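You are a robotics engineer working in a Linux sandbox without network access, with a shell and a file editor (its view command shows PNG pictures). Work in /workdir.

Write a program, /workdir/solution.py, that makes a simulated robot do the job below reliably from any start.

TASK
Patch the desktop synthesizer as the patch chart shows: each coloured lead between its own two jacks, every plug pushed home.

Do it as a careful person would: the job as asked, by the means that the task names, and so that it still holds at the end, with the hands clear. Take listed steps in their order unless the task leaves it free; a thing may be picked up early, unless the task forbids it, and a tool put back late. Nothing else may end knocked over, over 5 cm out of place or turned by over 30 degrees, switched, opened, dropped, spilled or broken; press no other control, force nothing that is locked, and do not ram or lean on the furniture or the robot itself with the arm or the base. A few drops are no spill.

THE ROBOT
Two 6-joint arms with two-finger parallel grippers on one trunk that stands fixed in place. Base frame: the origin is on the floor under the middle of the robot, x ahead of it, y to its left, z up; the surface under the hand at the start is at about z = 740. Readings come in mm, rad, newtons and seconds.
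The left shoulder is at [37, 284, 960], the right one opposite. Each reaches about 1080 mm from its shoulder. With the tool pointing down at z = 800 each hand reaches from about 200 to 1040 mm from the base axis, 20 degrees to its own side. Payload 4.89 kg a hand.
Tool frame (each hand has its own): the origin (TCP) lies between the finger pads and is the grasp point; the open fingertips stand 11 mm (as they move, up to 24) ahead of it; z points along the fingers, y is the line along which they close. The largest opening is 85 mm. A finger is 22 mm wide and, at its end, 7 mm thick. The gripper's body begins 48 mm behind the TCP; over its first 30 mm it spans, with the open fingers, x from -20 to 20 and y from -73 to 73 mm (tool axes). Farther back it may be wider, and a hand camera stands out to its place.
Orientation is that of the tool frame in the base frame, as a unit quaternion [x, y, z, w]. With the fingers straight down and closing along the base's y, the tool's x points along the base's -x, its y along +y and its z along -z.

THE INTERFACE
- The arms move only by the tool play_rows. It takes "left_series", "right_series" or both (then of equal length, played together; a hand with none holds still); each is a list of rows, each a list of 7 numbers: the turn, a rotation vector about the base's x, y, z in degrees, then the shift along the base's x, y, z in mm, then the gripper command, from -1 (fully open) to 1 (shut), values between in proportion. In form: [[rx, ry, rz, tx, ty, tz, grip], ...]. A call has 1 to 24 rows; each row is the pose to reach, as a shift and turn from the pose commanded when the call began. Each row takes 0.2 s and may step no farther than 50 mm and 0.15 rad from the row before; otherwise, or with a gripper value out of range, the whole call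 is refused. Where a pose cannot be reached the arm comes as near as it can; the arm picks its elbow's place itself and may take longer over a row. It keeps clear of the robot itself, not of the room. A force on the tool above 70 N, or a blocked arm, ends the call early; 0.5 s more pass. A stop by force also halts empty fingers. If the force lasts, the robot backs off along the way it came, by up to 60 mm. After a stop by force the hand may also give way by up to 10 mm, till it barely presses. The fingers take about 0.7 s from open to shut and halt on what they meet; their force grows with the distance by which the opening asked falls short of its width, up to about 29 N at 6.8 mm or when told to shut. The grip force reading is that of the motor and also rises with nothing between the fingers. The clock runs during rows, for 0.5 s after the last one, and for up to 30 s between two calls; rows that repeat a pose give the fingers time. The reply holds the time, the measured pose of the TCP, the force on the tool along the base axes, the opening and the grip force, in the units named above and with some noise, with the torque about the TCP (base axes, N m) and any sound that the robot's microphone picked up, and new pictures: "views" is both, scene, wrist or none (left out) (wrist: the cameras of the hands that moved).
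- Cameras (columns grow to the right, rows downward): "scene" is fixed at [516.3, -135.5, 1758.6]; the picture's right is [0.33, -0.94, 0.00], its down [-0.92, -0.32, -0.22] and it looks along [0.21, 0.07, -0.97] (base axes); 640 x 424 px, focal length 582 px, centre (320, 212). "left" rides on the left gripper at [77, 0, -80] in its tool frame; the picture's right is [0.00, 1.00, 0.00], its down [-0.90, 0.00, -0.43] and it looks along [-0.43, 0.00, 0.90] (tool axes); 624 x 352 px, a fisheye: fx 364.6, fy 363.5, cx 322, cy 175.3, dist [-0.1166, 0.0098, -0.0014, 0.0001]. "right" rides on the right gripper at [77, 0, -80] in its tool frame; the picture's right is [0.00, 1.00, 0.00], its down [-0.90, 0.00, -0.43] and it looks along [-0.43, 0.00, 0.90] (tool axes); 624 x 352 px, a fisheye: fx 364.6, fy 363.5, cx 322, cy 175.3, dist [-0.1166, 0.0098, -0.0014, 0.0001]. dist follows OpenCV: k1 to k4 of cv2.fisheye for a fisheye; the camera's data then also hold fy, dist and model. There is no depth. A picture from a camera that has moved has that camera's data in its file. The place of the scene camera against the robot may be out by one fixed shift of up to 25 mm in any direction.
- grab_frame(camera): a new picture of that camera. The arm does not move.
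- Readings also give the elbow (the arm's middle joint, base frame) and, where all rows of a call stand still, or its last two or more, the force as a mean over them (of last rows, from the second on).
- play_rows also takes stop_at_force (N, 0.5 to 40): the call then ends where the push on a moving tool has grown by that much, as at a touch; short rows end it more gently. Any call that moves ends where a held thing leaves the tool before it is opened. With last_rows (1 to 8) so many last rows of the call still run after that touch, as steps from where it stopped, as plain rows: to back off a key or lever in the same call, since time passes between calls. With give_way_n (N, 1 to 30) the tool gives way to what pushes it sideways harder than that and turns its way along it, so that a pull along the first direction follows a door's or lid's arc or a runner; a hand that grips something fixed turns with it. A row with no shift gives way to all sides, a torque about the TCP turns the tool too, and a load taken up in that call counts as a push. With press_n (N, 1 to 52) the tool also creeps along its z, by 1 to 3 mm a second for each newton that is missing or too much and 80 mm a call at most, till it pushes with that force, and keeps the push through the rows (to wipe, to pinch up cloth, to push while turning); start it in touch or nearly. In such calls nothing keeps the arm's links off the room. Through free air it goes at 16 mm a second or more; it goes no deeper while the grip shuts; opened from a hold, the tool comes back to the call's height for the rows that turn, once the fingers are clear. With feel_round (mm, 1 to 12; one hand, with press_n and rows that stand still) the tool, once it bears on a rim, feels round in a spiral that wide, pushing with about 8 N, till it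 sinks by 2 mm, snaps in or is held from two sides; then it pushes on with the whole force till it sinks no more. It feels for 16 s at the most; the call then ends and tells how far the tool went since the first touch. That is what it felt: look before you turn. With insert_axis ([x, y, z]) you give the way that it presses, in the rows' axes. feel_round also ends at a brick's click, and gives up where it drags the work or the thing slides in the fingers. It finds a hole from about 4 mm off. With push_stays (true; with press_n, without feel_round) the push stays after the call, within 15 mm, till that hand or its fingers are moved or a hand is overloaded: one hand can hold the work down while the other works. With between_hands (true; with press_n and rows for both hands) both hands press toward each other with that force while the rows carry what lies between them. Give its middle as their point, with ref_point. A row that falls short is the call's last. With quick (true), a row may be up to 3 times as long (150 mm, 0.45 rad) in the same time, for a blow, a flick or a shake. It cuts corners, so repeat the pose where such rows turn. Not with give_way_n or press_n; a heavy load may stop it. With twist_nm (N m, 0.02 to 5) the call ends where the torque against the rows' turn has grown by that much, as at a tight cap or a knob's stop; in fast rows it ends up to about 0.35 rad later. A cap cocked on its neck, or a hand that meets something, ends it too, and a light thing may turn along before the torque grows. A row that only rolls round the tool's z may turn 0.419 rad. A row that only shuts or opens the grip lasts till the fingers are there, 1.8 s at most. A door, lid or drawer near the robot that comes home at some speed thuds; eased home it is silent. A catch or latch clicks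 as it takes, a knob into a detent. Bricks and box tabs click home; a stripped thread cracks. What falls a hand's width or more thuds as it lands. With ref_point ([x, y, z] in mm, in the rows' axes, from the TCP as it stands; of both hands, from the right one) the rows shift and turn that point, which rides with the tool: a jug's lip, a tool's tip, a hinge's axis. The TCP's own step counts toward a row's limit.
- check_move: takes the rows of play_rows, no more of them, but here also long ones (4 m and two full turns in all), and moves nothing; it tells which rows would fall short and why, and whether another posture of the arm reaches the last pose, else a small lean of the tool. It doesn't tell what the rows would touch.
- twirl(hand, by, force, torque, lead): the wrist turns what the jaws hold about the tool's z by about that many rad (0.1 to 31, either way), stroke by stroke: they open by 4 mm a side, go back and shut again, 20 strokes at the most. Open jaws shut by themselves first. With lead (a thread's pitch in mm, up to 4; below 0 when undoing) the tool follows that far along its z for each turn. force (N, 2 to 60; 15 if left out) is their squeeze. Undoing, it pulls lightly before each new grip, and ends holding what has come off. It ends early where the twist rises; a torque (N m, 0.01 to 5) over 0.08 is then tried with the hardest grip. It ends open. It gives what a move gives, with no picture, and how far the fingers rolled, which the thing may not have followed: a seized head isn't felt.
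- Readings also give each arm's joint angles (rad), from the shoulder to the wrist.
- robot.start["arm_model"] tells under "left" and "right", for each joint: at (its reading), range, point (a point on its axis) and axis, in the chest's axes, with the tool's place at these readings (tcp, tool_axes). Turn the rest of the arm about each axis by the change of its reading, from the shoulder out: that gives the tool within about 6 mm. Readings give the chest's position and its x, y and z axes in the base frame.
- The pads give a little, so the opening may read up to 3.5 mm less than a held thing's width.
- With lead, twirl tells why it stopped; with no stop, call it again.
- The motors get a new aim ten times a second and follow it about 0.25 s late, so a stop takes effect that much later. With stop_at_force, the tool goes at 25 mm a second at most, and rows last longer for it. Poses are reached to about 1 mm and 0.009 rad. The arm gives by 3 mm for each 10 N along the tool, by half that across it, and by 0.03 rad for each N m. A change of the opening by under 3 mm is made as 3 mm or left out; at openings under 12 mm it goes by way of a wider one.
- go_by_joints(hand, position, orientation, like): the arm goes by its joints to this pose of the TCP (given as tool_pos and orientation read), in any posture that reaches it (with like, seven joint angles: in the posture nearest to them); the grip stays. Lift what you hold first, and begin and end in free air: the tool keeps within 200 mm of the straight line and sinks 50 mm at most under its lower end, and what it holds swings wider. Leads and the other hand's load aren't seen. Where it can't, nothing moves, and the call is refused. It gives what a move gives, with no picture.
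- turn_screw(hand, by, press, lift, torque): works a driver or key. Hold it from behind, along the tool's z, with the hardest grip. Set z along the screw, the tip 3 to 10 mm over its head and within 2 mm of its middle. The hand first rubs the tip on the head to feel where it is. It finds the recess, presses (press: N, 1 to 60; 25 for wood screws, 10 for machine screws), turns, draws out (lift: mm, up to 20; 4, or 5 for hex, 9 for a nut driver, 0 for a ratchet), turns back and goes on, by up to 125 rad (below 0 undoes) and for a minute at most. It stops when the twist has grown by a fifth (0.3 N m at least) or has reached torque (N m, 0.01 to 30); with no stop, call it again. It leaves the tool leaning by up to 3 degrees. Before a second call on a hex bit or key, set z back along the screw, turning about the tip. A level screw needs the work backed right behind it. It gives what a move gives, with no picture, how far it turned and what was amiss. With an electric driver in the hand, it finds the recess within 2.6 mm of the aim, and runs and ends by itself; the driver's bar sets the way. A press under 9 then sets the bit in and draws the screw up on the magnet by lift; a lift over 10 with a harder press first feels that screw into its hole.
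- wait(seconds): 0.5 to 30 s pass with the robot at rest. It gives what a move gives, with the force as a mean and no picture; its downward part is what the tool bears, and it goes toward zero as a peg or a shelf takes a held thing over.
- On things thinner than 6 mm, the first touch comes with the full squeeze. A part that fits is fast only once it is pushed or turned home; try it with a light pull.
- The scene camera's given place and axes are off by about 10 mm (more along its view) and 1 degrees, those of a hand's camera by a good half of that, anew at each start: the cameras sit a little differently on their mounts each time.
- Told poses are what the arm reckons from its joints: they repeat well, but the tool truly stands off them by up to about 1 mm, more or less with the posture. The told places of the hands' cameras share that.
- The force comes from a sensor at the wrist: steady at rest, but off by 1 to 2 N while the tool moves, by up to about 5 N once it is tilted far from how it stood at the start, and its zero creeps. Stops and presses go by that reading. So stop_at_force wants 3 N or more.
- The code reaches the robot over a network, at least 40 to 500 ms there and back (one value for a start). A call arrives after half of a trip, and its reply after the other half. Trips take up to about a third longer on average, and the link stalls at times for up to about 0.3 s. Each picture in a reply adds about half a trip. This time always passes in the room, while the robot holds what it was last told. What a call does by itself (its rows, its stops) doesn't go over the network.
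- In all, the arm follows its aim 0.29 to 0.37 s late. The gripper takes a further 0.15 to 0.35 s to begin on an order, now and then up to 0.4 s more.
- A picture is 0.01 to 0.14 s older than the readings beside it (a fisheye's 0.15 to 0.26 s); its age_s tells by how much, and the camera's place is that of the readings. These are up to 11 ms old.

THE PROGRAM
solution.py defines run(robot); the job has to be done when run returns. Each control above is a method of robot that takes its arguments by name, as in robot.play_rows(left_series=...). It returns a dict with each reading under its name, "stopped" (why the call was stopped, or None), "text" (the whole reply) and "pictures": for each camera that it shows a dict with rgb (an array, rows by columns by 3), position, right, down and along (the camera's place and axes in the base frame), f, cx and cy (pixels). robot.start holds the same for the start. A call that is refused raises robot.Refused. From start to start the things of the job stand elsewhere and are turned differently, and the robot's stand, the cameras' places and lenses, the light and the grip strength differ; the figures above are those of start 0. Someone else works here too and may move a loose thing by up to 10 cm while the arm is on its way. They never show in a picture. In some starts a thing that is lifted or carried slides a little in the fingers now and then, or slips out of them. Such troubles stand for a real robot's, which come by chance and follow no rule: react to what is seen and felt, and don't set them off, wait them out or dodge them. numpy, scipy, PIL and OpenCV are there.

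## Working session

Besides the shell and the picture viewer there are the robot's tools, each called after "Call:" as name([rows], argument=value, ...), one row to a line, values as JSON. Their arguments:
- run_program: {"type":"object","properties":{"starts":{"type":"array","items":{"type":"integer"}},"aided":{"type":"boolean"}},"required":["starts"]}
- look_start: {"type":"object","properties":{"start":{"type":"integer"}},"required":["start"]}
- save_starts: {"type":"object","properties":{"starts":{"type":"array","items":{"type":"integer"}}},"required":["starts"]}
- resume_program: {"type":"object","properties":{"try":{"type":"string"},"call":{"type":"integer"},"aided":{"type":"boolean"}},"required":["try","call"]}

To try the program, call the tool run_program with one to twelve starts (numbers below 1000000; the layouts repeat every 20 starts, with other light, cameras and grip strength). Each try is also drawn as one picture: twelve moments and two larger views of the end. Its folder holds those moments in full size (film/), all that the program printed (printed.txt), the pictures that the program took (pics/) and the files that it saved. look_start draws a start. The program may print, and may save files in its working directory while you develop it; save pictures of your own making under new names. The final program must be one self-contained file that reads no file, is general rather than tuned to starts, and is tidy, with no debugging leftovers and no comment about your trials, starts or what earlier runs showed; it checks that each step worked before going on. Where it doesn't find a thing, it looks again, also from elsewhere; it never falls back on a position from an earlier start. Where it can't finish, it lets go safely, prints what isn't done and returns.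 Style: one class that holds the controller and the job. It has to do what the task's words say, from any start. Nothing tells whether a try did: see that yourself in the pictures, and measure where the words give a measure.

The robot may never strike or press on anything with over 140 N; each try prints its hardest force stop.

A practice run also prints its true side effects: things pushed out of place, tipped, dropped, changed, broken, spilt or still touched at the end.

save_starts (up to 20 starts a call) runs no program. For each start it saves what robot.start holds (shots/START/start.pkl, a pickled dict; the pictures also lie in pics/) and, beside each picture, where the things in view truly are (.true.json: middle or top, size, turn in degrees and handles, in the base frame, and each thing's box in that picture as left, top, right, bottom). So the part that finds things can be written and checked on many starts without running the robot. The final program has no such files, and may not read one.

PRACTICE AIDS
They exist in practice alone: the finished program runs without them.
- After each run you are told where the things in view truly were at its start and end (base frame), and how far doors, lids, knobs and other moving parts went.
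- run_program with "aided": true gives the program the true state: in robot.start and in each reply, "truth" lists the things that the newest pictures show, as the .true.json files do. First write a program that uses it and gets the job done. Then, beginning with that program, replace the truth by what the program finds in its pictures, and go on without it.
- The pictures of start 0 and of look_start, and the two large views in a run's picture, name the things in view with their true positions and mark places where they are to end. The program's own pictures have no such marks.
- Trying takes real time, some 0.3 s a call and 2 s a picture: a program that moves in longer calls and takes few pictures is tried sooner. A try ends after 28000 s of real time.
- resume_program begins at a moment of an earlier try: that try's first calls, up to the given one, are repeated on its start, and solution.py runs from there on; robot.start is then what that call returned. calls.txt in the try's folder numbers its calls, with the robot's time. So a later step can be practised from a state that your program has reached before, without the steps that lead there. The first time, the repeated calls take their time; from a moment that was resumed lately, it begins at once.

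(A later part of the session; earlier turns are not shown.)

```bash
cd /workdir && cat mk.sh && wc -l p0_head.py p1_job.py p2_dev.py && cat p0_head.py
```

```text
cat p0_head.py p1_job.py > job.py; cat job.py p2_dev.py > solution.py; python3 -c "import solution"
  487 p0_head.py
  871 p1_job.py
   62 p2_dev.py
 1420 total
"""Patch the desktop synthesizer as its chart shows. Lengths are in mm, forces in N, angles in degrees."""
from itertools import product
from types import SimpleNamespace

import cv2
import numpy as np
from scipy.optimize import least_squares, minimize
from scipy.spatial.transform import Rotation

HANDS = ("left", "right")
SIDE = {"left": 1.0, "right": -1.0}
UP, LEVEL = np.array([0.0, 0.0, 1.0]), np.array([1.0, 1.0, 0.0])
TOOL_DOWN = np.diag([-1.0, 1.0, -1.0])
CAMERA_AT = np.array([77.0, 0.0, -80.0])
CAMERA_AXES = Rotation.from_euler("YZ", [-25.5, 90], degrees=True).as_matrix()
WIDE, NARROW, SHUT = 85.0, 24.0, 0.0
FINGER_TIP, FINGER_HALF = 24.3, 11.0

TABLE = 740.0
SYNTH_HALF = np.array([90.0, 162.0, 25.0])
JACKS = list(product(range(7), range(2)))
JACK_AT = np.array([[-12.0 - 48.0 * row, 42.0 * (3 - column), 0.0] for column, row in JACKS])
CHART_LEAN = 30.0
CHART_DOTS = np.array([[0.0, 55.4 * (3 - column), 203.5 - 63.5 * row] for column, row in JACKS])
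FEET, FOOT_RADIUS = np.array([[x, y, -50.0] for x in (-65, 65) for y in (-125, 125)]), 11.0
DESK_HALF = 490.0

COLOURS = ("red", "blue", "yellow", "green", "white")
PIN, BODY, BOOT, PLUG_RADIUS = 14.0, 24.0, 10.0, 5.9
LOOP = 205.0  # how far a lead that is folded in two reaches behind its plugs
SPAN = 340.0  # how far apart a lead's plugs may be held
TETHER = 250.0  # how far a loose plug may lie from the jack that the lead's other end goes to
HANG = 345.0  # how far a lead hangs below the plug by which it is held
PECKS = ((0, 0), (2, 0), (-2, 0), (4, 0), (-4, 0), (1, 1.7), (1, -1.7), (-1, 1.7), (-1, -1.7), (6, 0), (-6, 0),
         (3, 1.7), (3, -1.7), (-3, 1.7), (-3, -1.7))
SLANTS_TO_PLUG, SLANTS_TO_MOVE = (50, 45, 55, 60, 39), (10, 0, 20, -10, 30, -20)


# Geometry

def unit(v):
    v = np.asarray(v, float)
    return v / np.maximum(length(v)[..., None], 1e-9)


def length(v):
    return np.linalg.norm(v, axis=-1)


def turn(axes, *degrees):
    angles = np.stack(np.broadcast_arrays(*degrees), -1)
    matrices = Rotation.from_euler(axes, angles.reshape(-1, len(axes)), degrees=True).as_matrix()
    return matrices.reshape(angles.shape[:-1] + (3, 3))


def from_rotvec(v):
    return Rotation.from_rotvec(v).as_matrix()


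def rotvec(matrix):
    return Rotation.from_matrix(matrix).as_rotvec()


def ramp(value, zero, one):
    return np.clip((value - zero) / (one - zero), 0, 1)


def circle(count):
    around = np.arange(count) * 2 * np.pi / count
    return np.stack([np.cos(around), np.sin(around), 0 * around], 1)


def sphere(count):
    z = np.linspace(-1, 1, count)
    around = np.arange(count) * np.pi * (3 - np.sqrt(5))
    return np.stack([np.sqrt(1 - z * z) * np.cos(around), np.sqrt(1 - z * z) * np.sin(around), z], 1)


def plane_points(origin, axes, half_x, half_y, step):
    """A raster of points on the plane through origin that the first two axes span."""
    a, b = np.meshgrid(np.arange(-half_x, half_x + step / 2, step),
                       np.arange(-half_y, half_y + step / 2, step), indexing="ij")
    return origin + a[..., None] * axes[:, 0] + b[..., None] * axes[:, 1]


def box(origin, axes, low, high):
    low, high = np.array(low, float), np.array(high, float)
    return origin + axes @ (low + high) / 2, axes, (high - low) / 2


def box_distance(boxes, points):
    """Signed distance from each point to the nearest box."""
    nearest = np.full(points.shape[:-1], np.inf)
    for centre, axes, half in boxes:
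        beyond = abs((points - centre) @ axes) - half
        nearest = np.minimum(nearest, length(np.maximum(beyond, 0)) + np.minimum(beyond.max(-1), 0))
    return nearest


# The hand and the arm

def hand_shape(opening):
    """Spheres (x, y, z, radius in the tool frame) that cover the finger pads, and the rest of the hand."""
    half = opening / 2
    tip = FINGER_TIP - 13.3 * ramp(opening, 11, WIDE) ** 2
    pads = [(x, side * (half + y), tip - z, 0) for x in (-FINGER_HALF, FINGER_HALF) for side in (-1, 1)
            for y, z in ((0, 0), (7, 0), (0, 9), (7, 6), (13, 9))]
    rest = [(x, side * (half + y), tip - z, 3) for x in (-10, 10) for side in (-1, 1)
            for y in (2, 12) for z in (20, 29, 38)]
    rest += [(x, side * y, z, 9) for x in (-11, 11) for side in (-1, 1) for z in np.arange(-24, -100, -10.0)
             for y in np.linspace(half + 6, np.interp(z, [-70, -24], [58 + half / 5, half + 21]), 4)]
    rest += [(0, 0, z, 41) for z in (-95, -120, -145, -170)] + [(0, 0, z, 54) for z in (-205, -242)]
    rest += [(83, 0, -98, 21), (60, 0, -110, 14)]
    rest += [(-46, y, z, 12) for y in (-11, 11) for z in (-94, -113)]
    return np.array(pads, float), np.array(rest, float)


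def arm_posture(shoulder, side, tcp, axes):
    """For tool poses: the arm's azimuth and three wrist angles, its stretch, and points along the wrist."""
    wrist = tcp - 242 * axes[..., 2]
    out = wrist - shoulder
    azimuth = np.degrees(np.arctan2(out[:, 1], out[:, 0]) + side * np.arcsin(np.minimum(133.3 / length(out[:, :2]), 1)))
    plane = turn("z", azimuth)
    angles = Rotation.from_matrix(plane.transpose(0, 2, 1) @ axes @ TOOL_DOWN).as_euler("YXZ", degrees=True)
    bend = wrist - 99.7 * turn("ZY", azimuth, angles[:, 0])[..., 0]
    forearm = bend + side * 133.3 * plane[..., 1]
    links = np.stack([(wrist + bend) / 2, bend, (bend + forearm) / 2, forearm,
                      forearm + 90 * unit(shoulder - forearm)], 1)
    return np.column_stack([azimuth, angles]), length(forearm - shoulder), links


def gaze(eye, target, yaw):
    """Tool pose that puts the hand camera at eye, looking at target, the hand facing yaw."""
    along = unit(target - eye)
    right = turn("z", yaw)[:, 1]
    right = unit(right - along * (right @ along))
    axes = np.array([right, np.cross(along, right), along]).T @ CAMERA_AXES.T
    return eye - axes @ CAMERA_AT, axes


def hold_on_plug(slant, depth, back=2.0):
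    """A plug's shoulder and pin direction in the tool frame, for fingers that slant toward its pin.

    The pads' leading corner reaches depth past the plug's axis; the other stays back behind its shoulder.
    """
    pin, across = turn("y", -slant)[:, [0, 2]].T
    along = np.array([FINGER_HALF, 0, FINGER_TIP]) @ pin + back
    beside = np.array([-FINGER_HALF, 0, FINGER_TIP]) @ across - depth
    return SimpleNamespace(shoulder=along * pin + beside * across, pin=pin)


def tool_pose(hold, shoulder, pin, side):
    """The tool pose that brings a held plug to shoulder and pin, with the fingers closing along side."""
    there, here = (np.array([p, s, np.cross(p, s)]).T for p, s in ((pin, side), (hold.pin, [0, 1, 0])))
    axes = there @ here.T
    return shoulder - axes @ hold.shoulder, axes


# Cameras

def make_view(picture):
    """A picture with its camera's told pose and lens."""
    u, _, vt = np.linalg.svd(np.array([picture["right"], picture["down"], picture["along"]], float).T)
    return SimpleNamespace(
        rgb=picture["rgb"], pos=np.array(picture["position"], float), axes=u @ vt,
        focal=np.array([picture["f"], picture.get("fy", picture["f"])]),
        centre=np.array([picture["cx"], picture["cy"]]),
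        dist=picture["dist"] if picture.get("model") == "fisheye" else None)


def remounted(view, mount):
    """The view with its camera shifted and turned on its mount."""
    return SimpleNamespace(**{**vars(view), "pos": view.pos + view.axes @ mount[:3],
                              "axes": view.axes @ from_rotvec(np.radians(mount[3:]))})


def project(view, points):
    local = (points - view.pos) @ view.axes
    radius = np.maximum(np.hypot(local[..., 0], local[..., 1]), 1e-9)
    angle = np.minimum(np.arctan2(radius, local[..., 2]), 1.4)
    spread = np.tan(angle) if view.dist is None else angle * np.polyval([*view.dist[::-1], 1], angle ** 2)
    return local[..., :2] * (spread / radius)[..., None] * view.focal + view.centre


def sample(image, pixels, outside=0):
    flat = pixels.astype(np.float32).reshape(-1, 2)
    grid = np.resize(flat, (len(flat) // 1024 + 1, 1024, 2))
    values = cv2.remap(image, grid, None, cv2.INTER_LINEAR, borderValue=(outside,) * 4)
    return values.reshape((-1,) + image.shape[2:])[:len(flat)].reshape(pixels.shape[:-1] + image.shape[2:])


def peaks(response, points, window, least):
    """Local maxima of a raster, placed to a fraction of its step."""
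    top = (response >= cv2.dilate(response, np.ones((window, window), np.uint8))) & (response > least)
    top[[0, -1]] = top[:, [0, -1]] = False
    i, j = np.nonzero(top)
    found = points[i, j]
    for di, dj in ((1, 0), (0, 1)):
        before, at, after = response[i - di, j - dj], response[i, j], response[i + di, j + dj]
        shift = (before - after) / (2 * (before + after - 2 * at) - 1e-9)
        found = found + shift[:, None] * (points[di, dj] - points[0, 0])
    return found


def disc(radius):
    return cv2.getStructuringElement(cv2.MORPH_ELLIPSE, (2 * int(radius) + 1,) * 2)


# The synthesizer: its pose is [x, y, z of the panel, yaw]

def jack_points(synth):
    return synth[:3] + JACK_AT @ turn("z", synth[3]).T


def wall_distance(synth, points):
    """How far points lie outside the synthesizer as seen from above; below zero inside."""
    return box_distance([(synth[:3], turn("z", synth[3]), SYNTH_HALF * [1, 1, 100])], points)


def loop_distance(plugs, points):
    """How far points lie from the middle line of a lead that is folded in two."""
    start, pin = np.mean([plug.middle for plug in plugs], axis=0), unit(sum(plug.pin for plug in plugs))
    behind = np.clip((start - points) @ pin, 0, LOOP - 20)
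    return length((points - start + behind[..., None] * pin) * LEVEL)


def find_rings(view, points, step, least):
    """The middles of bright jack rings on a raster of points."""
    grey = sample(np.log(view.rgb.mean(2, dtype=np.float32) + 10), project(view, points), 3.5)
    radius = np.hypot(*np.meshgrid(*[np.arange(-int(11 / step), int(11 / step) + 1) * step] * 2))
    ring = (ramp(radius, 8 + step / 2, 8 - step / 2) * ramp(radius, 2.2 - step / 2, 2.2 + step / 2)).astype(np.float32)
    ring -= ring.mean()
    mean = cv2.blur(grey, ring.shape)
    spread = np.sqrt(np.maximum(cv2.blur(grey * grey, ring.shape) - mean * mean, 0.01))
    response = cv2.filter2D(grey, -1, ring) / (spread * ring.std() * ring.size)
    return peaks(response, points, 2 * int(7.5 / step) + 1, least)


def find_synth(view, around, reach):
    """Search a view for the grid of jacks; gives how many jacks support it, and the pose."""
    rings = find_rings(view, plane_points(around, np.eye(3), *reach, 1.5), 1.5, 0.7)
    grey = view.rgb.mean(2, dtype=np.float32)
    best = (0, None)
    gaps = rings[:, None] - rings[None]
    for a, b in zip(*np.nonzero(abs(length(gaps) - 42) < 3)):
        yaw = np.degrees(np.arctan2(-gaps[a, b, 0], gaps[a, b, 1]))
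        for offset in JACK_AT if abs(yaw) < 60 else ():
            synth = np.append(rings[a] - turn("z", yaw) @ offset, yaw)
            for _ in range(2):
                distance = length(jack_points(synth)[:, None] - rings)
                hit = distance.min(1) < 7
                if hit.sum() < 4:
                    break
                model, seen = JACK_AT[hit] @ [1, 1j, 0], rings[distance.argmin(1)[hit]] @ [1, 1j, 0]
                spin = np.angle(np.vdot(model - model.mean(), seen - seen.mean()))
                middle = seen.mean() - model.mean() * np.exp(1j * spin)
                synth = np.array([middle.real, middle.imag, around[2], np.degrees(spin)])
            else:
                # The bright name strip behind the far row, and the dark panel before it, fix row and column.
                strip, panel = (sample(grey, project(view, jack_points(synth)[::2] + turn("z", synth[3]) @ [x, y, 0]))
                                for x, y in ((33, 15), (16, 12)))
                support = hit.sum() + 0.5 * np.sum(strip > 1.5 * panel + 5)
                if support > best[0]:
                    best = (support, synth)
    return best


def jack_sightings(view, synth, within=17, least=0.82):
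    """Indices and pixels of the jacks that a view shows near where they are expected."""
    axes = turn("z", synth[3])
    rings = find_rings(view, plane_points(synth[:3] + axes @ [-36, 0, 0], axes, 54, 156, 0.5), 0.5, least)
    if not len(rings):
        return np.zeros(0, int), np.zeros((0, 2))
    distance = length(jack_points(synth)[:, None] - rings)
    index = np.flatnonzero(distance.min(1) < within)
    return index, project(view, rings[distance.argmin(1)[index]])


def calibrate(views, synth):
    """The camera's true seat on the hand, and the synthesizer's pose, from several views of its jacks."""
    mount = np.zeros(6)
    for _ in range(2):
        seen = [(view, *jack_sightings(remounted(view, mount), synth)) for view in views]

        def misfit(x):
            jacks = jack_points(x[6:])
            errors = [(project(remounted(view, x[:6]), jacks[index]) - pixels).ravel() for view, index, pixels in seen]
            return np.concatenate(errors + [x[:3] / 30, x[3:6] / 3, [x[8] - TABLE - 2 * SYNTH_HALF[2]]])

        fit = least_squares(misfit, np.concatenate([mount, synth]), loss="soft_l1", f_scale=0.3)
        mount, synth = fit.x[:6], fit.x[6:]
    good = sum(len(index) >= 4 for _, index, _ in seen) >= 3 and np.median(abs(fit.fun)) < 0.5
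    return mount, synth, good


def colour_cast(views, synth):
    """What white looks like to a camera, taken from the jack rings."""
    rims = jack_points(synth)[:, None] + 5.2 * circle(12)
    colours = np.concatenate([sample(view.rgb, project(view, rims)).reshape(-1, 3) for view in views])
    colours = colours[(colours.max(1) < 250) & (colours.max(1) > 110)].astype(np.float32)
    return np.median(colours / colours[:, :1], axis=0)


# Colours and the chart: its pose is [x, y of the card's lower edge, yaw]

def shades(view):
    """Per pixel: the balanced red, green and blue, and how warm and how lime the hue is."""
    balanced = cv2.GaussianBlur(view.rgb.astype(np.float32), (0, 0), 0.6) / view.cast
    r, g, b = np.moveaxis(balanced / np.percentile(balanced[..., 0], 85), 2, 0)
    total = r + g + b + 0.1
    return r, g, b, (r - g) / total, (g - b) / total


def likeness(view, colour):
    """Per pixel, how much it has a lead's colour."""
    r, g, b, warm, lime = shades(view)
    if colour == "white":
        like = ramp(abs(warm) + abs(lime), 0.18, 0.06) * ramp(b, 0.36, 0.56)
    elif colour == "red":
        like = ramp(warm - 1.2 * abs(lime), 0.02, 0.2)
    elif colour == "blue":
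        like = ramp(-lime - 0.3 * warm, 0.02, 0.16) * ramp(b - r, 0.05, 0.16)
    elif colour == "green":
        like = ramp(np.minimum(-warm, 1.5 * lime), -0.02, 0.14)
    else:
        like = ramp(lime - 0.7 * abs(warm), 0.11, 0.19)
    return (like * ramp(r + g + b, 0.1, 0.3)).astype(np.float32)


def paleness(view):
    """Per pixel, how much paler it is than the desk round it; NaN in glare and where all is pale."""
    balanced = np.minimum(cv2.GaussianBlur(view.rgb.astype(np.float32), (0, 0), 0.6) / view.cast, 255) + 4
    tint = np.log(balanced.max(2) / balanced.min(2))
    around = cv2.medianBlur(np.clip(tint * 150, 0, 255).astype(np.uint8), 2 * int(22 * view.scale) + 1) / 150
    pale = ramp((around - tint) / np.maximum(around - 0.1, 0.1), 0.12, 0.45)
    pale *= ramp(balanced[..., 2] / np.percentile(balanced[..., 0], 85), 0.1, 0.2)
    # The blurred edge of a blue or green lead on the wood looks pale, too.
    pale *= 1 - cv2.dilate(ramp(np.maximum(likeness(view, "blue"), likeness(view, "green")), 0.2, 0.6), disc(2))
    glare = cv2.morphologyEx(((pale > 0.3) | (around < 0.25)).astype(np.uint8), cv2.MORPH_OPEN, disc(14 * view.scale))
    return np.where((around < 0.25) | (glare > 0), np.nan, pale).astype(np.float32)


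def open_desk(view, colour):
    """Per pixel, 1 where it shows the wooden desk or the lead of that colour."""
    r, _, _, warm, lime = shades(view)
    wood = (r > 0.3) & (warm > 0.03) & (warm < 0.25) & (lime > 0.04) & (likeness(view, "yellow") < 0.5)
    own = cv2.dilate((likeness(view, colour) > 0.5).astype(np.uint8), disc(2)) > 0
    return ((wood | own) & (view.fingers == 0)).astype(np.float32)


def chart_frame(chart):
    return np.array([chart[0], chart[1], TABLE + 54]), turn("ZY", chart[2], CHART_LEAN)


def read_chart(view, synth):
    """The chart's pose and, for each colour, the two jacks that it marks; None where that isn't plain."""
    bright = np.log(cv2.GaussianBlur(view.rgb.max(2).astype(np.float32), (0, 0), 1) + 10)
    rim = CHART_DOTS[:, None] + circle(6)[:, [2, 0, 1]] * np.array([6.5, 14])[:, None, None, None]

    def contrast(chart, shifts=np.zeros((1, 3))):
        origin, axes = chart_frame(chart)
        levels = sample(bright, project(view, origin + rim @ axes.T + shifts[:, None, None, None]), 4)
        return np.clip(np.mean(levels[:, 0] - levels[:, 1], -1), -0.2, 0.6).mean(-1)

    shifts = plane_points(np.zeros(3), np.eye(3), 120, 160, 5).reshape(-1, 3)
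    guesses = [np.array([synth[0] + 180, synth[1], yaw]) for yaw in (-10, -5, 0, 5, 10)]
    scores = np.array([contrast(guess, shifts) for guess in guesses])
    best, shift = np.unravel_index(scores.argmax(), scores.shape)
    start = guesses[best] + shifts[shift]
    chart = minimize(lambda x: -contrast(x)[0], start, method="Nelder-Mead",
                     options={"initial_simplex": start + np.vstack([np.zeros(3), 3 * np.eye(3)]), "maxfev": 150}).x
    origin, axes = chart_frame(chart)
    dots = CHART_DOTS[:, None] + circle(6)[:, [2, 0, 1]] * np.array([1.5, 6])[:, None, None, None]
    patch = {}
    for colour in COLOURS:
        fill = sample(likeness(view, colour), project(view, origin + dots @ axes.T)).mean(-1).min(0)
        first, second, third = np.argsort(-fill)[:3]
        if fill[second] < 0.5 or fill[third] > 0.7 * fill[second]:
            return None
        patch[colour] = sorted([int(first), int(second)])
    return (chart, patch) if len(set(sum(patch.values(), []))) == 2 * len(COLOURS) else None


# Plugs: a sight is a view and its likeness to one colour, NaN where the view can't tell

def plug_at(shoulder, pin, **more):
    return SimpleNamespace(shoulder=shoulder, pin=pin, middle=shoulder - BODY / 2 * pin, **more)


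def credit(plugs):
    """How plainly the first of some plugs was seen."""
    return plugs[0].credit if plugs else 0


def outline_match(sights, shoulders, pins, step):
    """Seen coverage, expected coverage and weights round plug poses: each is poses by sights by samples."""
    s, t = (a.ravel() for a in np.meshgrid(np.arange(-44, PIN + 12, step * 1.3), np.arange(-10, 10.1, step)))
    results = []
    for view, like in sights:
        ray = unit(shoulders - 15 * pins - view.pos)
        cosine = np.sum(ray * pins, -1, keepdims=True)
        sine = np.sqrt(np.maximum(1 - cosine ** 2, 0.04))
        points = shoulders[:, None] + s[:, None] * pins[:, None] + t[:, None] * unit(np.cross(pins, ray))[:, None]
        cap = np.sqrt(np.maximum(PLUG_RADIUS ** 2 - t ** 2, 0)) * abs(cosine)
        body = np.minimum(PLUG_RADIUS - abs(t), (BODY / 2 - abs(s + BODY / 2)) * sine + cap)
        tail = np.minimum(np.interp(s, [-BODY - BOOT - 1, -BODY - BOOT, -BODY], [1.8, 2.4, 3.6]) - abs(t), -s - 12)
        seen = sample(like, project(view, points), np.nan)
        metal = (s > 0) & (s < PIN + 2) & (abs(t) < 2.5) & (body < 0)
        weight = np.isfinite(seen) * sine * np.interp(s, [-44, -34, 6, 10], [0.2, 1, 1, 0.5]) * ~metal
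        results.append((np.nan_to_num(seen), ramp(np.maximum(body, tail), -0.6 * step, 0.6 * step), weight))
    return np.moveaxis(np.array(results), 0, 2)


def overlap(seen, expected, weight):
    common, either = (np.sum(join(seen, expected) * weight, (-2, -1)) for join in (np.minimum, np.maximum))
    return common / (either + 0.01 * seen.shape[-1])


def fit_outline(sights, pose, steps, prior):
    """Fit the parameters of pose(x), which gives shoulder and pin, to a plug's outlines."""
    def misfit(x):
        shoulder, pin = pose(x)
        seen, expected, weight = outline_match(sights, shoulder[None], pin[None], 1.0)
        return np.concatenate([((seen - expected) * np.sqrt(weight)).ravel(), prior(x)])

    def slopes(x):
        return np.array([(misfit(x + d) - misfit(x - d)) / (2 * d.max()) for d in np.diag(steps)]).T

    shoulder, pin = pose(least_squares(misfit, np.zeros(len(steps)), slopes, x_scale=steps, max_nfev=20, xtol=1e-3).x)
    match = outline_match(sights, shoulder[None], pin[None], 1.0)
    return plug_at(shoulder, pin, score=overlap(*match)[0], scores=overlap(*match[:, :, :, None])[0])


def fit_plug(sights, shoulder, pin, floor):
    """Refine a loose plug's pose; it is taken to lie flat on the floor where that fits about as well."""
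    middle = shoulder - BODY / 2 * pin

    def free(x):
        direction = unit(pin + x[3:])
        return middle + x[:3] + BODY / 2 * direction, direction

    def flat(x):
        direction = turn("z", x[2]) @ unit(pin * LEVEL)
        return np.array([middle[0] + x[0], middle[1] + x[1], floor + PLUG_RADIUS]) + BODY / 2 * direction, direction

    plug = fit_outline(sights, free, [0.4] * 3 + [0.02] * 3, lambda x: [*0.02 * x[:3], x[3:] @ pin])
    middle, pin = plug.middle, plug.pin
    if middle[2] < floor + PLUG_RADIUS + 4 and abs(pin[2]) < 0.25:
        lying = fit_outline(sights, flat, [0.4, 0.4, 1], lambda x: 0.02 * x)
        lying.free = plug  # dev
        if lying.score > plug.score - 0.035 or middle[2] < floor + PLUG_RADIUS:
            return lying
    return plug


def orient_plug(sights, middle, floor):
    """The plug pose about a point that fits the sights best."""
    pins = np.tile(np.vstack([sphere(200), circle(36)]), (3, 1))
    shoulders = middle + pins * np.repeat([8, 12, 16], len(pins) // 3)[:, None]
    lowest = shoulders[:, 2] + np.minimum(PIN * pins[:, 2], -(BODY + BOOT) * pins[:, 2])
    score = overlap(*outline_match(sights, shoulders, pins, 2.0))
    score -= 0.04 * np.maximum(floor - lowest, 0) + 0.05 * abs(pins[:, 2])
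    first = score.argmax()
    second = np.where(pins @ pins[first] < 0, score, -1).argmax()
    return max((fit_plug(sights, shoulders[i], pins[i], floor) for i in (first, second)), key=lambda plug: plug.score)


def thick_spots(sights, around, reach, allowed):
    """Points where the sights agree on something as thick as a plug, the likeliest first."""
    points = plane_points(np.array([*around[:2], TABLE + PLUG_RADIUS]), np.eye(3), *reach, 1.5)
    offsets = np.vstack([np.zeros(3), 3.5 * sphere(12)])
    rise = np.arange(0, 130, 2.0)
    found = []
    for view, like in sights:
        flat = np.nan_to_num(sample(like, project(view, points), np.nan))
        blobs = cv2.GaussianBlur(flat, (0, 0), 2.8) - 0.7 * cv2.GaussianBlur(flat, (0, 0), 9)
        for blob in peaks(blobs, points, 11, 0.28):
            line = blob + rise[:, None] * (view.pos - blob) / (view.pos - blob)[2]
            fill = np.array([sample(other, project(eye, line[:, None] + offsets), np.nan).mean(1) for eye, other in sights])
            support = (np.where(np.isnan(fill), 0, fill - 0.45).sum(0) + 0.15 * (rise == 0)) * allowed(line)
            if support.max() > 0.3:
                found.append((support.max(), line[support.argmax()]))
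    spots = []
    for _, point in sorted(found, key=lambda item: -item[0]):
        if all(length(point - other) > 13 for other in spots):
            spots.append(point)
    return spots
```

```bash
cd /workdir && sed -n 1,420p p1_job.py
```

```text
class Patcher:
    """Drives the two arms and does the job. A step that fails raises RuntimeError and is tried afresh."""

    def __init__(self, robot):
        self.robot = robot
        self.readings = dict(robot.start)
        chest, chest_axes = np.array(robot.start["chest position"]), np.array(robot.start["chest axes"]).T
        self.shoulder = {hand: chest + chest_axes @ [60, 420 * SIDE[hand], 0] for hand in HANDS}
        self.aim = {hand: self.pose(hand) for hand in HANDS}
        self.opening = dict.fromkeys(HANDS, WIDE)
        self.hold = dict.fromkeys(HANDS)
        self.mount = dict.fromkeys(HANDS, np.zeros(6))
        self.cast = dict.fromkeys(HANDS, np.ones(3, np.float32))
        self.synth = self.chart = None
        self.patch = {}
        self.plugged = set()
        self.lying = {colour: [] for colour in COLOURS}
        self.mistaken = {colour: [] for colour in COLOURS}
        self.desk_views = []
        self.first_place = self.taken_from = self.anchor = None

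    def note(self, *words):
        pass

    # Readings and plain moves

    def pose(self, hand):
        return (np.array(self.readings[hand + "_tool_pos"], float),
                Rotation.from_quat(self.readings[hand + "_orientation"]).as_matrix())

    def force(self, hand):
        return np.array(self.readings.get(hand + "_mean force", self.readings[hand + "_contact_force"]), float)

    def send(self, series, **options):
        """One call of rows, given as a list of poses for each hand that moves; gives the reply's text."""
        for hand, poses in series.items():
            (tcp, axes), grip = self.aim[hand], 1 - 2 * self.opening[hand] / WIDE
            options[hand + "_series"] = [[*np.degrees(rotvec(a @ axes.T)).tolist(), *(p - tcp).tolist(), grip]
                                         for p, a in poses]
        try:
            self.readings = dict(self.robot.play_rows(**options))
        except self.robot.Refused as refusal:
            raise RuntimeError(f"a move was refused ({refusal})") from refusal
        if self.readings["stopped"] or any(length(self.pose(h)[0] - poses[-1][0]) > 20 for h, poses in series.items()):
            self.aim.update({hand: self.pose(hand) for hand in series})
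            raise RuntimeError(f"a move fell short ({self.readings['stopped']})")
        self.aim.update({hand: poses[-1] for hand, poses in series.items()})
        return self.readings["text"]

    def play(self, hand, poses, rest=0, picture=False, rows=24, **options):
        """Run the hand through poses, one a row and so many rows a call, and rest for some rows at the last."""
        poses = list(poses) + list(poses[-1:]) * rest
        heard = ""
        while poses:
            part, poses = poses[:rows], poses[rows:]
            heard += self.send({hand: part}, **options, **({"views": "wrist"} if picture and not poses else {}))
        return heard

    def glide(self, hand, goal, step=20, **options):
        """Move straight to a pose."""
        tcp, axes = self.aim[hand]
        spin = rotvec(goal[1] @ axes.T)
        count = int(max(1, np.ceil(length(goal[0] - tcp) / step), np.ceil(length(spin) / 0.12)))
        shares = np.arange(1, count + 1) / count
        return self.play(hand, [(tcp + (goal[0] - tcp) * k, from_rotvec(spin * k) @ axes) for k in shares], **options)

    def shift(self, hand, by, step=20, **options):
        return self.glide(hand, (self.aim[hand][0] + by, self.aim[hand][1]), step, **options)

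    def set_fingers(self, hand, opening):
        self.opening[hand] = opening
        self.play(hand, [self.aim[hand]], rest=3)

    # What stands in the way

    def room(self):
        """Boxes round everything that the hands must keep off."""
        panel, axes = self.synth[:3], turn("z", self.synth[3])
        chart = np.array([self.synth[0] + 110, self.synth[1], 0]) if self.chart is None else self.chart
        foot, leaning = chart_frame(chart)
        upright, spare = turn("z", chart[2]), 70 * (self.chart is None)
        return [box(TABLE * UP, np.eye(3), [0, -2000, -500], [2000, 2000, 0]),
                box(panel, axes, SYNTH_HALF * [-1, -1, -2], SYNTH_HALF * [1, 1, 0]),
                box(panel, axes, [44, -140, 0], [66, 140, 15]),
                box(foot, upright, [-10, -225 - spare, -54], [200, 225 + spare, 0]),
                box(foot, leaning, [0, -212 - spare, 0], [120, 212 + spare, 303]),
                box(foot, upright, [190, -2000, -54], [400, 2000, 1500]),
                box(foot, upright, [-600, DESK_HALF, -54], [200, 2000, 60]),
                box(foot, upright, [-600, -2000, -54], [200, -DESK_HALF, 60]),
                box(foot, upright, [-70, DESK_HALF + 60, 0], [200, 2000, 300])]

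    def standing_plugs(self, height=BODY + BOOT, jacks=None):
        mouths = jack_points(self.synth)
        return [box(mouths[jack], np.eye(3), [-5, -5, 0], [5, 5, height]) for jack in jacks or self.plugged]

    def arches(self):
        """Boxes round the space in which the cables of the seated plugs arch."""
        mouths, axes = jack_points(self.synth), turn("z", self.synth[3])
        heights = {jack: 80 * len(self.seated(colour)) for colour in self.patch for jack in self.seated(colour)}
        return [box(mouths[jack], axes, [-45, -55, 0], [height * 0.8, 55, height]) for jack, height in heights.items()]

    def margins(self, hand, poses, opening, boxes, hold=None):
        """For each pose: room left to the joints' limits, to the finger pads, and to the rest of hand and wrist."""
        tcp, axes = (np.array(part) for part in zip(*poses))
        angles, stretch, links = arm_posture(self.shoulder[hand], SIDE[hand], tcp, axes)
        joints = np.min([812 - stretch, stretch - 260, 168 - abs(angles[:, 3]), 66 - abs(angles[:, 2]),
                         85 - abs(angles[:, 1])], axis=0)
        pads, rest = hand_shape(opening)
        if hold is not None:
            pads = np.vstack([pads, [[*hold.shoulder + s * hold.pin, r] for s, r in ((PIN, 0), (0, 5), (-BODY, 5))]])
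        pads, rest = ((box_distance(boxes, tcp[:, None] + part[:, :3] @ axes.transpose(0, 2, 1)) - part[:, 3]).min(1)
                      for part in (pads, rest))
        return joints, pads, np.minimum(rest, box_distance(boxes, links).min(1) - 56)

    def route(self, hand, goal, over, back):
        """Closely spaced poses to a goal, by way of a detour over and back toward the shoulder."""
        tcp, axes = (np.array(part) for part in zip(self.aim[hand], goal))
        angles = arm_posture(self.shoulder[hand], SIDE[hand], tcp, axes)[0]
        t = np.linspace(0, 1, 81)
        along = ramp(t, 0.1, 0.9) if over else t
        places = tcp[0] + along[:, None] * (tcp[1] - tcp[0])
        places += (back * np.sin(np.pi * along))[:, None] * unit((self.shoulder[hand] - places) * LEVEL)
        if over:
            top = tcp[:, 2].max() + over
            places[:, 2] = np.interp(t, [0, 0.25, 0.75, 1], [tcp[0, 2], top, top, tcp[1, 2]])
        between = angles[0] + along[:, None] * (angles[1] - angles[0])
        return list(zip(places, turn("z", between[:, 0]) @ turn("YXZ", *between[:, 1:].T) @ TOOL_DOWN))

    def spare(self, hand, poses):
        """For each pose, room left to: the joints' limits, pads, rest of hand, arching cables, a held lead's length."""
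        opening, hold = max(self.opening[hand], self.readings[hand + "_opening"]), self.hold[hand]
        cables = np.minimum(*self.margins(hand, poses, opening, self.arches(), hold)[1:])
        slack = np.full(len(poses), SPAN)
        if hold is not None and self.anchor is not None:
            slack -= [length(tcp + axes @ (hold.shoulder - (BODY + BOOT) * hold.pin) - self.anchor) for tcp, axes in poses]
        return np.minimum([*self.margins(hand, poses, opening, self.room(), hold), cables, slack], 1000)

    def gates(self, hand, pose):
        """For a pose among the cables: poses outside that lie straight back from it, along the fingers first."""
        tcp, axes = pose
        if self.spare(hand, [pose])[3, 0] >= 0:
            return []
        back, found = -axes[:, 2], []
        for way in (back, back + UP, back + 0.4 * axes[:, 1], back - 0.4 * axes[:, 1], UP):
            line = [(tcp + by * unit(way), axes) for by in range(0, 300, 10)]
            spare = self.spare(hand, line)
            out = np.argmax(spare[3] >= 0)
            if out and np.all(np.delete(spare[:, :out + 1] - np.minimum(spare[:, :1], 0), 3, 0) >= -1):
                found.append(line[out])
        return found or [(tcp + 100 * UP, axes)]

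    def withdraw(self, hand):
        """Draw the hand out from among the cables; where one has caught on it, go back and try another way."""
        start = self.aim[hand]
        gates = self.gates(hand, start)
        for tcp, axes in gates:
            try:
                self.glide(hand, (tcp, axes), 10, stop_at_force=5)
                if self.hold[hand] is None:
                    self.shift(hand, max(self.synth[2] + 250 - tcp[2], 0) * UP, 10, stop_at_force=5)
                return
            except RuntimeError:
                self.note("caught", self.aim[hand][0] - start[0], self.force(hand))
                self.glide(hand, start, 10)
        if gates:
            self.shift(hand, (self.synth[2] + 250 - start[0][2]) * UP, 10, stop_at_force=20)

    def plan_route(self, hand, goal):
        """The path with the smallest detour that keeps clear."""
        best = (-np.inf, None, None)
        for over, back in sorted(product((0, 1, 50, 110, 190), (0, 70, -70, 150)), key=lambda d: 2 * d[0] + abs(d[1])):
            path = self.route(hand, goal, over, back)
            spare = self.spare(hand, path[::2])
            ends = np.minimum(spare[:, 0], spare[:, -1]) - 1
            lack = np.minimum(spare.min(1) - np.minimum(ends, [0, 25, 25, 0, 0]), 0) @ [1, 1, 1, 0.3, 1]
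            passable = np.all((spare.min(1) >= np.minimum(ends, [-4, 0, 0, 0, 0]))[:3])
            if passable and (lack > best[0] + 2 or lack == 0):
                best = (lack, path, (over, back))
            if lack == 0:
                break
        if best[1] is None:
            raise RuntimeError(f"the {hand} hand has no free way")
        if best[0] < -3 or self.hold[hand] is not None: self.note("    route", best[0], best[2])
        return best[1]

    def travel(self, hand, goal, step=45, **options):
        """Go to a pose through free air, among the cables only straight in and out, and with a lead only gently."""
        self.withdraw(hand)
        gate = (self.gates(hand, goal) + [goal])[0]
        tcp, axes = (np.array(part) for part in zip(*self.plan_route(hand, gate)))
        spins = rotvec(axes[1:] @ axes[:-1].transpose(0, 2, 1))
        cost = np.cumsum(np.maximum(length(np.diff(tcp, axis=0)) / step, length(spins) / 0.135))
        marks = np.interp(np.linspace(0, cost[-1], int(cost[-1]) + 2)[1:], np.append(0, cost), np.arange(len(tcp)))
        index = np.minimum(marks.astype(int), len(spins) - 1)
        rows = [(tcp[i] + share * (tcp[i + 1] - tcp[i]), from_rotvec(share * spins[i]) @ axes[i])
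                for i, share in zip(index, marks - index)]
        if self.hold[hand] is not None:
            self.play(hand, rows, rows=6, stop_at_force=8)
        elif gate is goal:
            return self.play(hand, rows, **options)
        else:
            self.play(hand, rows)
        self.glide(hand, goal, 15, **options)

    def park(self, hand):
        place = self.shoulder[hand] * [0, 1, 0] + [450, 50 * SIDE[hand], TABLE + 330]
        if length(self.aim[hand][0] - place) > 5:
            self.travel(hand, (place, TOOL_DOWN))

    def take_over(self, hand):
        """Get the other hand out of this one's way."""
        self.park(HANDS[1 - HANDS.index(hand)])

    # Looking

    def view(self, hand, distance):
        """The hand camera's newest picture, with the place of its own fingers in it."""
        told = make_view(self.readings["pictures"][hand])
        view = remounted(told, self.mount[hand])
        view.told, view.cast, view.scale = told, self.cast[hand], view.focal[0] / distance
        tcp, axes = self.pose(hand)
        half = self.readings[hand + "_opening"] / 2
        tip = hand_shape(2 * half)[0][0, 2]
        view.fingers = np.zeros(view.rgb.shape[:2], np.uint8)
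        for side in (-1, 1):
            finger = [(x, side * (half + y), tip - z) for x in (-12, 12) for y, z in ((0, -1), (8, -1), (14, 8), (0, 40), (16, 40))]
            link = [(x, side * (half + y), z) for x in (-18, 18) for y, z in ((3, -16), (25, -16), (-half, -45), (45, -55))]
            for part in (finger, link):
                outline = project(view, tcp + np.array(part) @ axes.T).astype(np.int32)
                cv2.fillConvexPoly(view.fingers, cv2.convexHull(outline), 1)
        return view

    def look(self, hand, target, distance, direction, yaw=0):
        """Take a picture of a target from as near to a direction and distance as the arm and the room allow."""
        self.take_over(hand)
        self.withdraw(hand)
        self.opening[hand] = WIDE
        direction = unit(direction)
        ways = np.vstack([direction, sphere(160)])
        ways = ways[(ways @ direction > 0.7) & (ways[:, 2] > 0.25)]
        choices = list(product(ways, (1, 1.2, 1.5), (0, -35, 35, -70, 70)))
        eyes = np.array([target + way * distance * far for way, far, _ in choices])
        poses = [gaze(eye, target, yaw + swing) for eye, (_, _, swing) in zip(eyes, choices)]
        joints, pads, rest = self.margins(hand, poses, WIDE, self.room() + self.arches())
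        lines = target + np.linspace(0.08, 1, 24)[:, None] * (eyes - target)[:, None]
        blocked = box_distance(self.room()[1:], lines).min(1) < 7
        cost = np.array([np.degrees(np.arccos(min(way @ direction, 1))) + 50 * (far - 1) + 0.12 * abs(swing)
                         for way, far, swing in choices]) + 40 * blocked
        cost[(joints < 5) | (np.minimum(pads, rest) < 18)] = np.inf
        if not np.isfinite(cost.min()):
            raise RuntimeError(f"the {hand} hand can't look at {target.round()}")
        self.travel(hand, poses[cost.argmin()], rest=2, picture=True)
        return self.view(hand, length(eyes[cost.argmin()] - target))

    def sight(self, view, colour):
        like = paleness(view) if colour == "white" else likeness(view, colour)
        like[view.fingers > 0] = np.nan
        if colour == "white":
            edge = np.concatenate([np.linspace(a, b, 9) for a, b in (([-1, -1], [-1, 1]), ([1, -1], [1, 1]))])
            rim = np.array([[*(SYNTH_HALF[:2] * xy), z] for xy in edge for z in (-50, 0)])
            outline = project(view, self.synth[:3] + rim @ turn("z", self.synth[3]).T).astype(np.int32)
            cv2.fillConvexPoly(like, cv2.convexHull(outline), np.nan)
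        return view, like

    def jack_field(self):
        return jack_points(self.synth).mean(0)

    def locate_synth(self):
        """Find the synthesizer in the first pictures, or else from other places."""
        around = np.array([720.0, 0.0, TABLE + 2 * SYNTH_HALF[2]])
        pictures = list(self.robot.start["pictures"].values())
        for hand, x in product(HANDS, (520, 640)):
            support, synth = max((find_synth(make_view(p), around, (300, 500)) for p in pictures), key=lambda s: s[0])
            if support >= 8:
                return synth
            self.glide(hand, (np.array([x, 200 * SIDE[hand], TABLE + 380]), TOOL_DOWN), 45, rest=2, picture=True)
            pictures = [self.readings["pictures"][hand]]
        raise RuntimeError("the synthesizer wasn't found")

    def look_at_synth(self, hand):
        """Look down on the jacks, and follow the synthesizer if it isn't where it was thought to be."""
        for distance, direction in ((260, [-0.25, 0, 1]), (300, [-0.8, 0, 0.8]), (420, [-0.25, 0, 1])):
            view = self.look(hand, self.jack_field(), distance, direction, self.synth[3])
            support, synth = find_synth(view, self.synth[:3], (200, 300))
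            here, there = (len(jack_sightings(view, pose, 3)[0]) for pose in (self.synth, synth if support else self.synth))
            if max(here, there) >= 0.7 * (len(JACKS) - len(self.plugged)):
                if there > here + 1:
                    self.note("relocated", self.synth, synth)
                    self.synth = synth
                return view
        raise RuntimeError("the jacks aren't to be seen")

    def calibrate_camera(self, hand):
        for distance in (200, 230, 260):
            views = [self.look_at_synth(hand)]
            side, axes = SIDE[hand], turn("z", self.synth[3])
            for direction, yaw in (([-0.4, 0.5 * side, 0.8], -55 * side), ([-0.85, -0.1 * side, 0.5], 0),
                                   ([-0.3, -0.5 * side, 0.8], 10 * side)):
                views.append(self.look(hand, self.jack_field(), distance, axes @ direction, self.synth[3] + yaw))
            mount, synth, good = calibrate([view.told for view in views], self.synth)
            self.note("calibrated", hand, mount, synth, good)
            if good:
                self.mount[hand], self.synth = mount, synth
                self.cast[hand] = colour_cast([remounted(view.told, mount) for view in views], synth)
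                return
        raise RuntimeError(f"the {hand} camera couldn't be calibrated")

    def study_chart(self, hand):
        for height, sideways in ((150, 0), (190, 0.25), (110, -0.25)):
            target = self.synth[:3] + [230, 0, height]
            found = read_chart(self.look(hand, target, 340, [-0.95, sideways, 0.3]), self.synth)
            if found:
                self.chart, self.patch = found
                self.note("chart", *found)
                return

    # Finding plugs

    def floor_under(self, point):
        return self.synth[2] if wall_distance(self.synth, point) < 0 else TABLE

    def seated(self, colour):
        return [jack for jack in self.patch[colour] if jack in self.plugged]

    def is_loose_plug(self, plug):
        """Whether a fit is borne out by two views at least, and is neither a seated plug nor inside something."""
        boxes = self.room() + self.standing_plugs(60)
        return plug.score > 0.6 and np.sum(plug.scores > 0.5) >= 2 and box_distance(boxes, plug.middle) > 2

    def loose_plugs(self, views, colour, around, reach):
        """The plugs of a colour that the views show outside the jacks, the plainest first."""
        sights = [self.sight(view, colour) for view in views]
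        boxes = self.room() + self.standing_plugs(60)
        spots = thick_spots(sights, around, reach, lambda points: box_distance(boxes, points) > 3.5)
        fits = [orient_plug(sights, spot, self.floor_under(spot)) for spot in spots[:6]]
        for fit in fits:
            doubted = any(length(fit.middle - spot) < 25 for spot in self.mistaken[colour])
            fit.credit = (fit.score + fit.scores.mean()) / 2 - 0.15 * doubted
        plugs = []
        for plug in sorted(fits, key=lambda fit: -fit.credit):
            self.note("  candidate", colour, plug)
            plain = plug.credit > min(0.7, credit(plugs) - 0.12)
            if plain and self.is_loose_plug(plug) and all(length(plug.middle - other.middle) > 11 for other in plugs):
                plugs.append(plug)
        return plugs[:2 - len(self.seated(colour))]

    def nearer_hand(self, point):
        return "left" if point[1] > self.synth[1] else "right"

    def beside_synth(self, hand):
        return np.array([self.synth[0] - 50, self.synth[1] + 280 * SIDE[hand], TABLE])

    def overview(self, target):
        hand = self.nearer_hand(target)
        side = SIDE[hand]
        views = [self.look(hand, target, 330, direction) for direction in
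                 ([-0.55, -0.1 * side, 0.8], [-0.1, -0.3 * side, 1], [-0.3, 0.45 * side, 0.85])]
        self.desk_views += views
        return views

    def search(self, colour):
        """Look for a lead's loose plugs: where they are expected, then all over the desk."""
        places = [self.beside_synth(hand) for hand in HANDS] + [self.jack_field() - [60, 0, 0]]
        if self.lying[colour]:
            expected = np.mean([plug.middle for plug in self.lying[colour]], axis=0)
            places = [expected] + sorted(places, key=lambda place: length(place - expected))
        plugs = []
        for place in places:
            plugs = max(plugs, self.loose_plugs(self.overview(place), colour, place, (230, 260)), key=credit)
            if credit(plugs) > 0.66:
                break
        self.lying[colour] = plugs
        return plugs

    def examine(self, hand, colour, plug):
        """Look closely at a plug from two sides, and from others while one of the views is poor."""
        above = unit(UP - 0.99 * plug.pin * plug.pin[2] + [-0.3, 0, 0])
        across = unit(np.cross(plug.pin, above))

        def look_from(side, along=0.0):
            return self.look(hand, plug.middle, 190, above + 0.8 * side * across + 0.3 * UP + along * plug.pin)

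        def fitted(views):
            sights = [self.sight(view, colour) for view in views]
            fits = [fit_plug(sights, plug.middle + BODY / 2 * pin, pin, self.floor_under(plug.middle))
                    for pin in (plug.pin, -plug.pin)]
            self.note("  both ways", *fits)
            return max(fits, key=lambda fit: fit.score)

        views = [look_from(-1), look_from(1)]
        closer = fitted(views)
        if closer.score < 0.7:
            near = self.loose_plugs(views, colour, plug.middle, (130, 130))
            plug = closer = min(near, key=lambda other: length(other.middle - plug.middle), default=closer)
        for along in (0.7, -0.7):
            if closer.scores.min() < 0.76:
                poor = closer.scores.argmin()
                others = [look_from(2 * poor - 1, along) if i == poor else view for i, view in enumerate(views)]
                closer, views = max((closer, views), (fitted(others), others), key=lambda fit: fit[0].scores.min())
        self.note("examined", colour, closer)
        if not self.is_loose_plug(closer):
            self.mistaken[colour].append(plug.middle)
            raise RuntimeError(f"the {colour} plug isn't where it was seen")
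        return closer, views

    # Taking a plug

    def grasp_pose(self, grasp, plug):
        side = unit(grasp.side - plug.pin * (grasp.side @ plug.pin))
        return tool_pose(grasp.hold, plug.shoulder, plug.pin, side)

    def plan_grasp(self, hand, plug, slants):
        """The best of the grasps with these slants that the arm and the room allow, or None."""
        level = unit(np.cross(UP, -plug.pin) + [0, 1e-6, 0])
        rolls = (0,) if abs(plug.pin[2]) < 0.05 else np.arange(-180, 180, 12)
        grasps = [SimpleNamespace(hand=hand, slant=slant, depth=depth, hold=hold_on_plug(slant, depth),
                                  side=from_rotvec(np.radians(roll) * plug.pin) @ level)
                  for slant, depth, roll in product(slants, (8, 6.5, 5, 4), rolls)]
```

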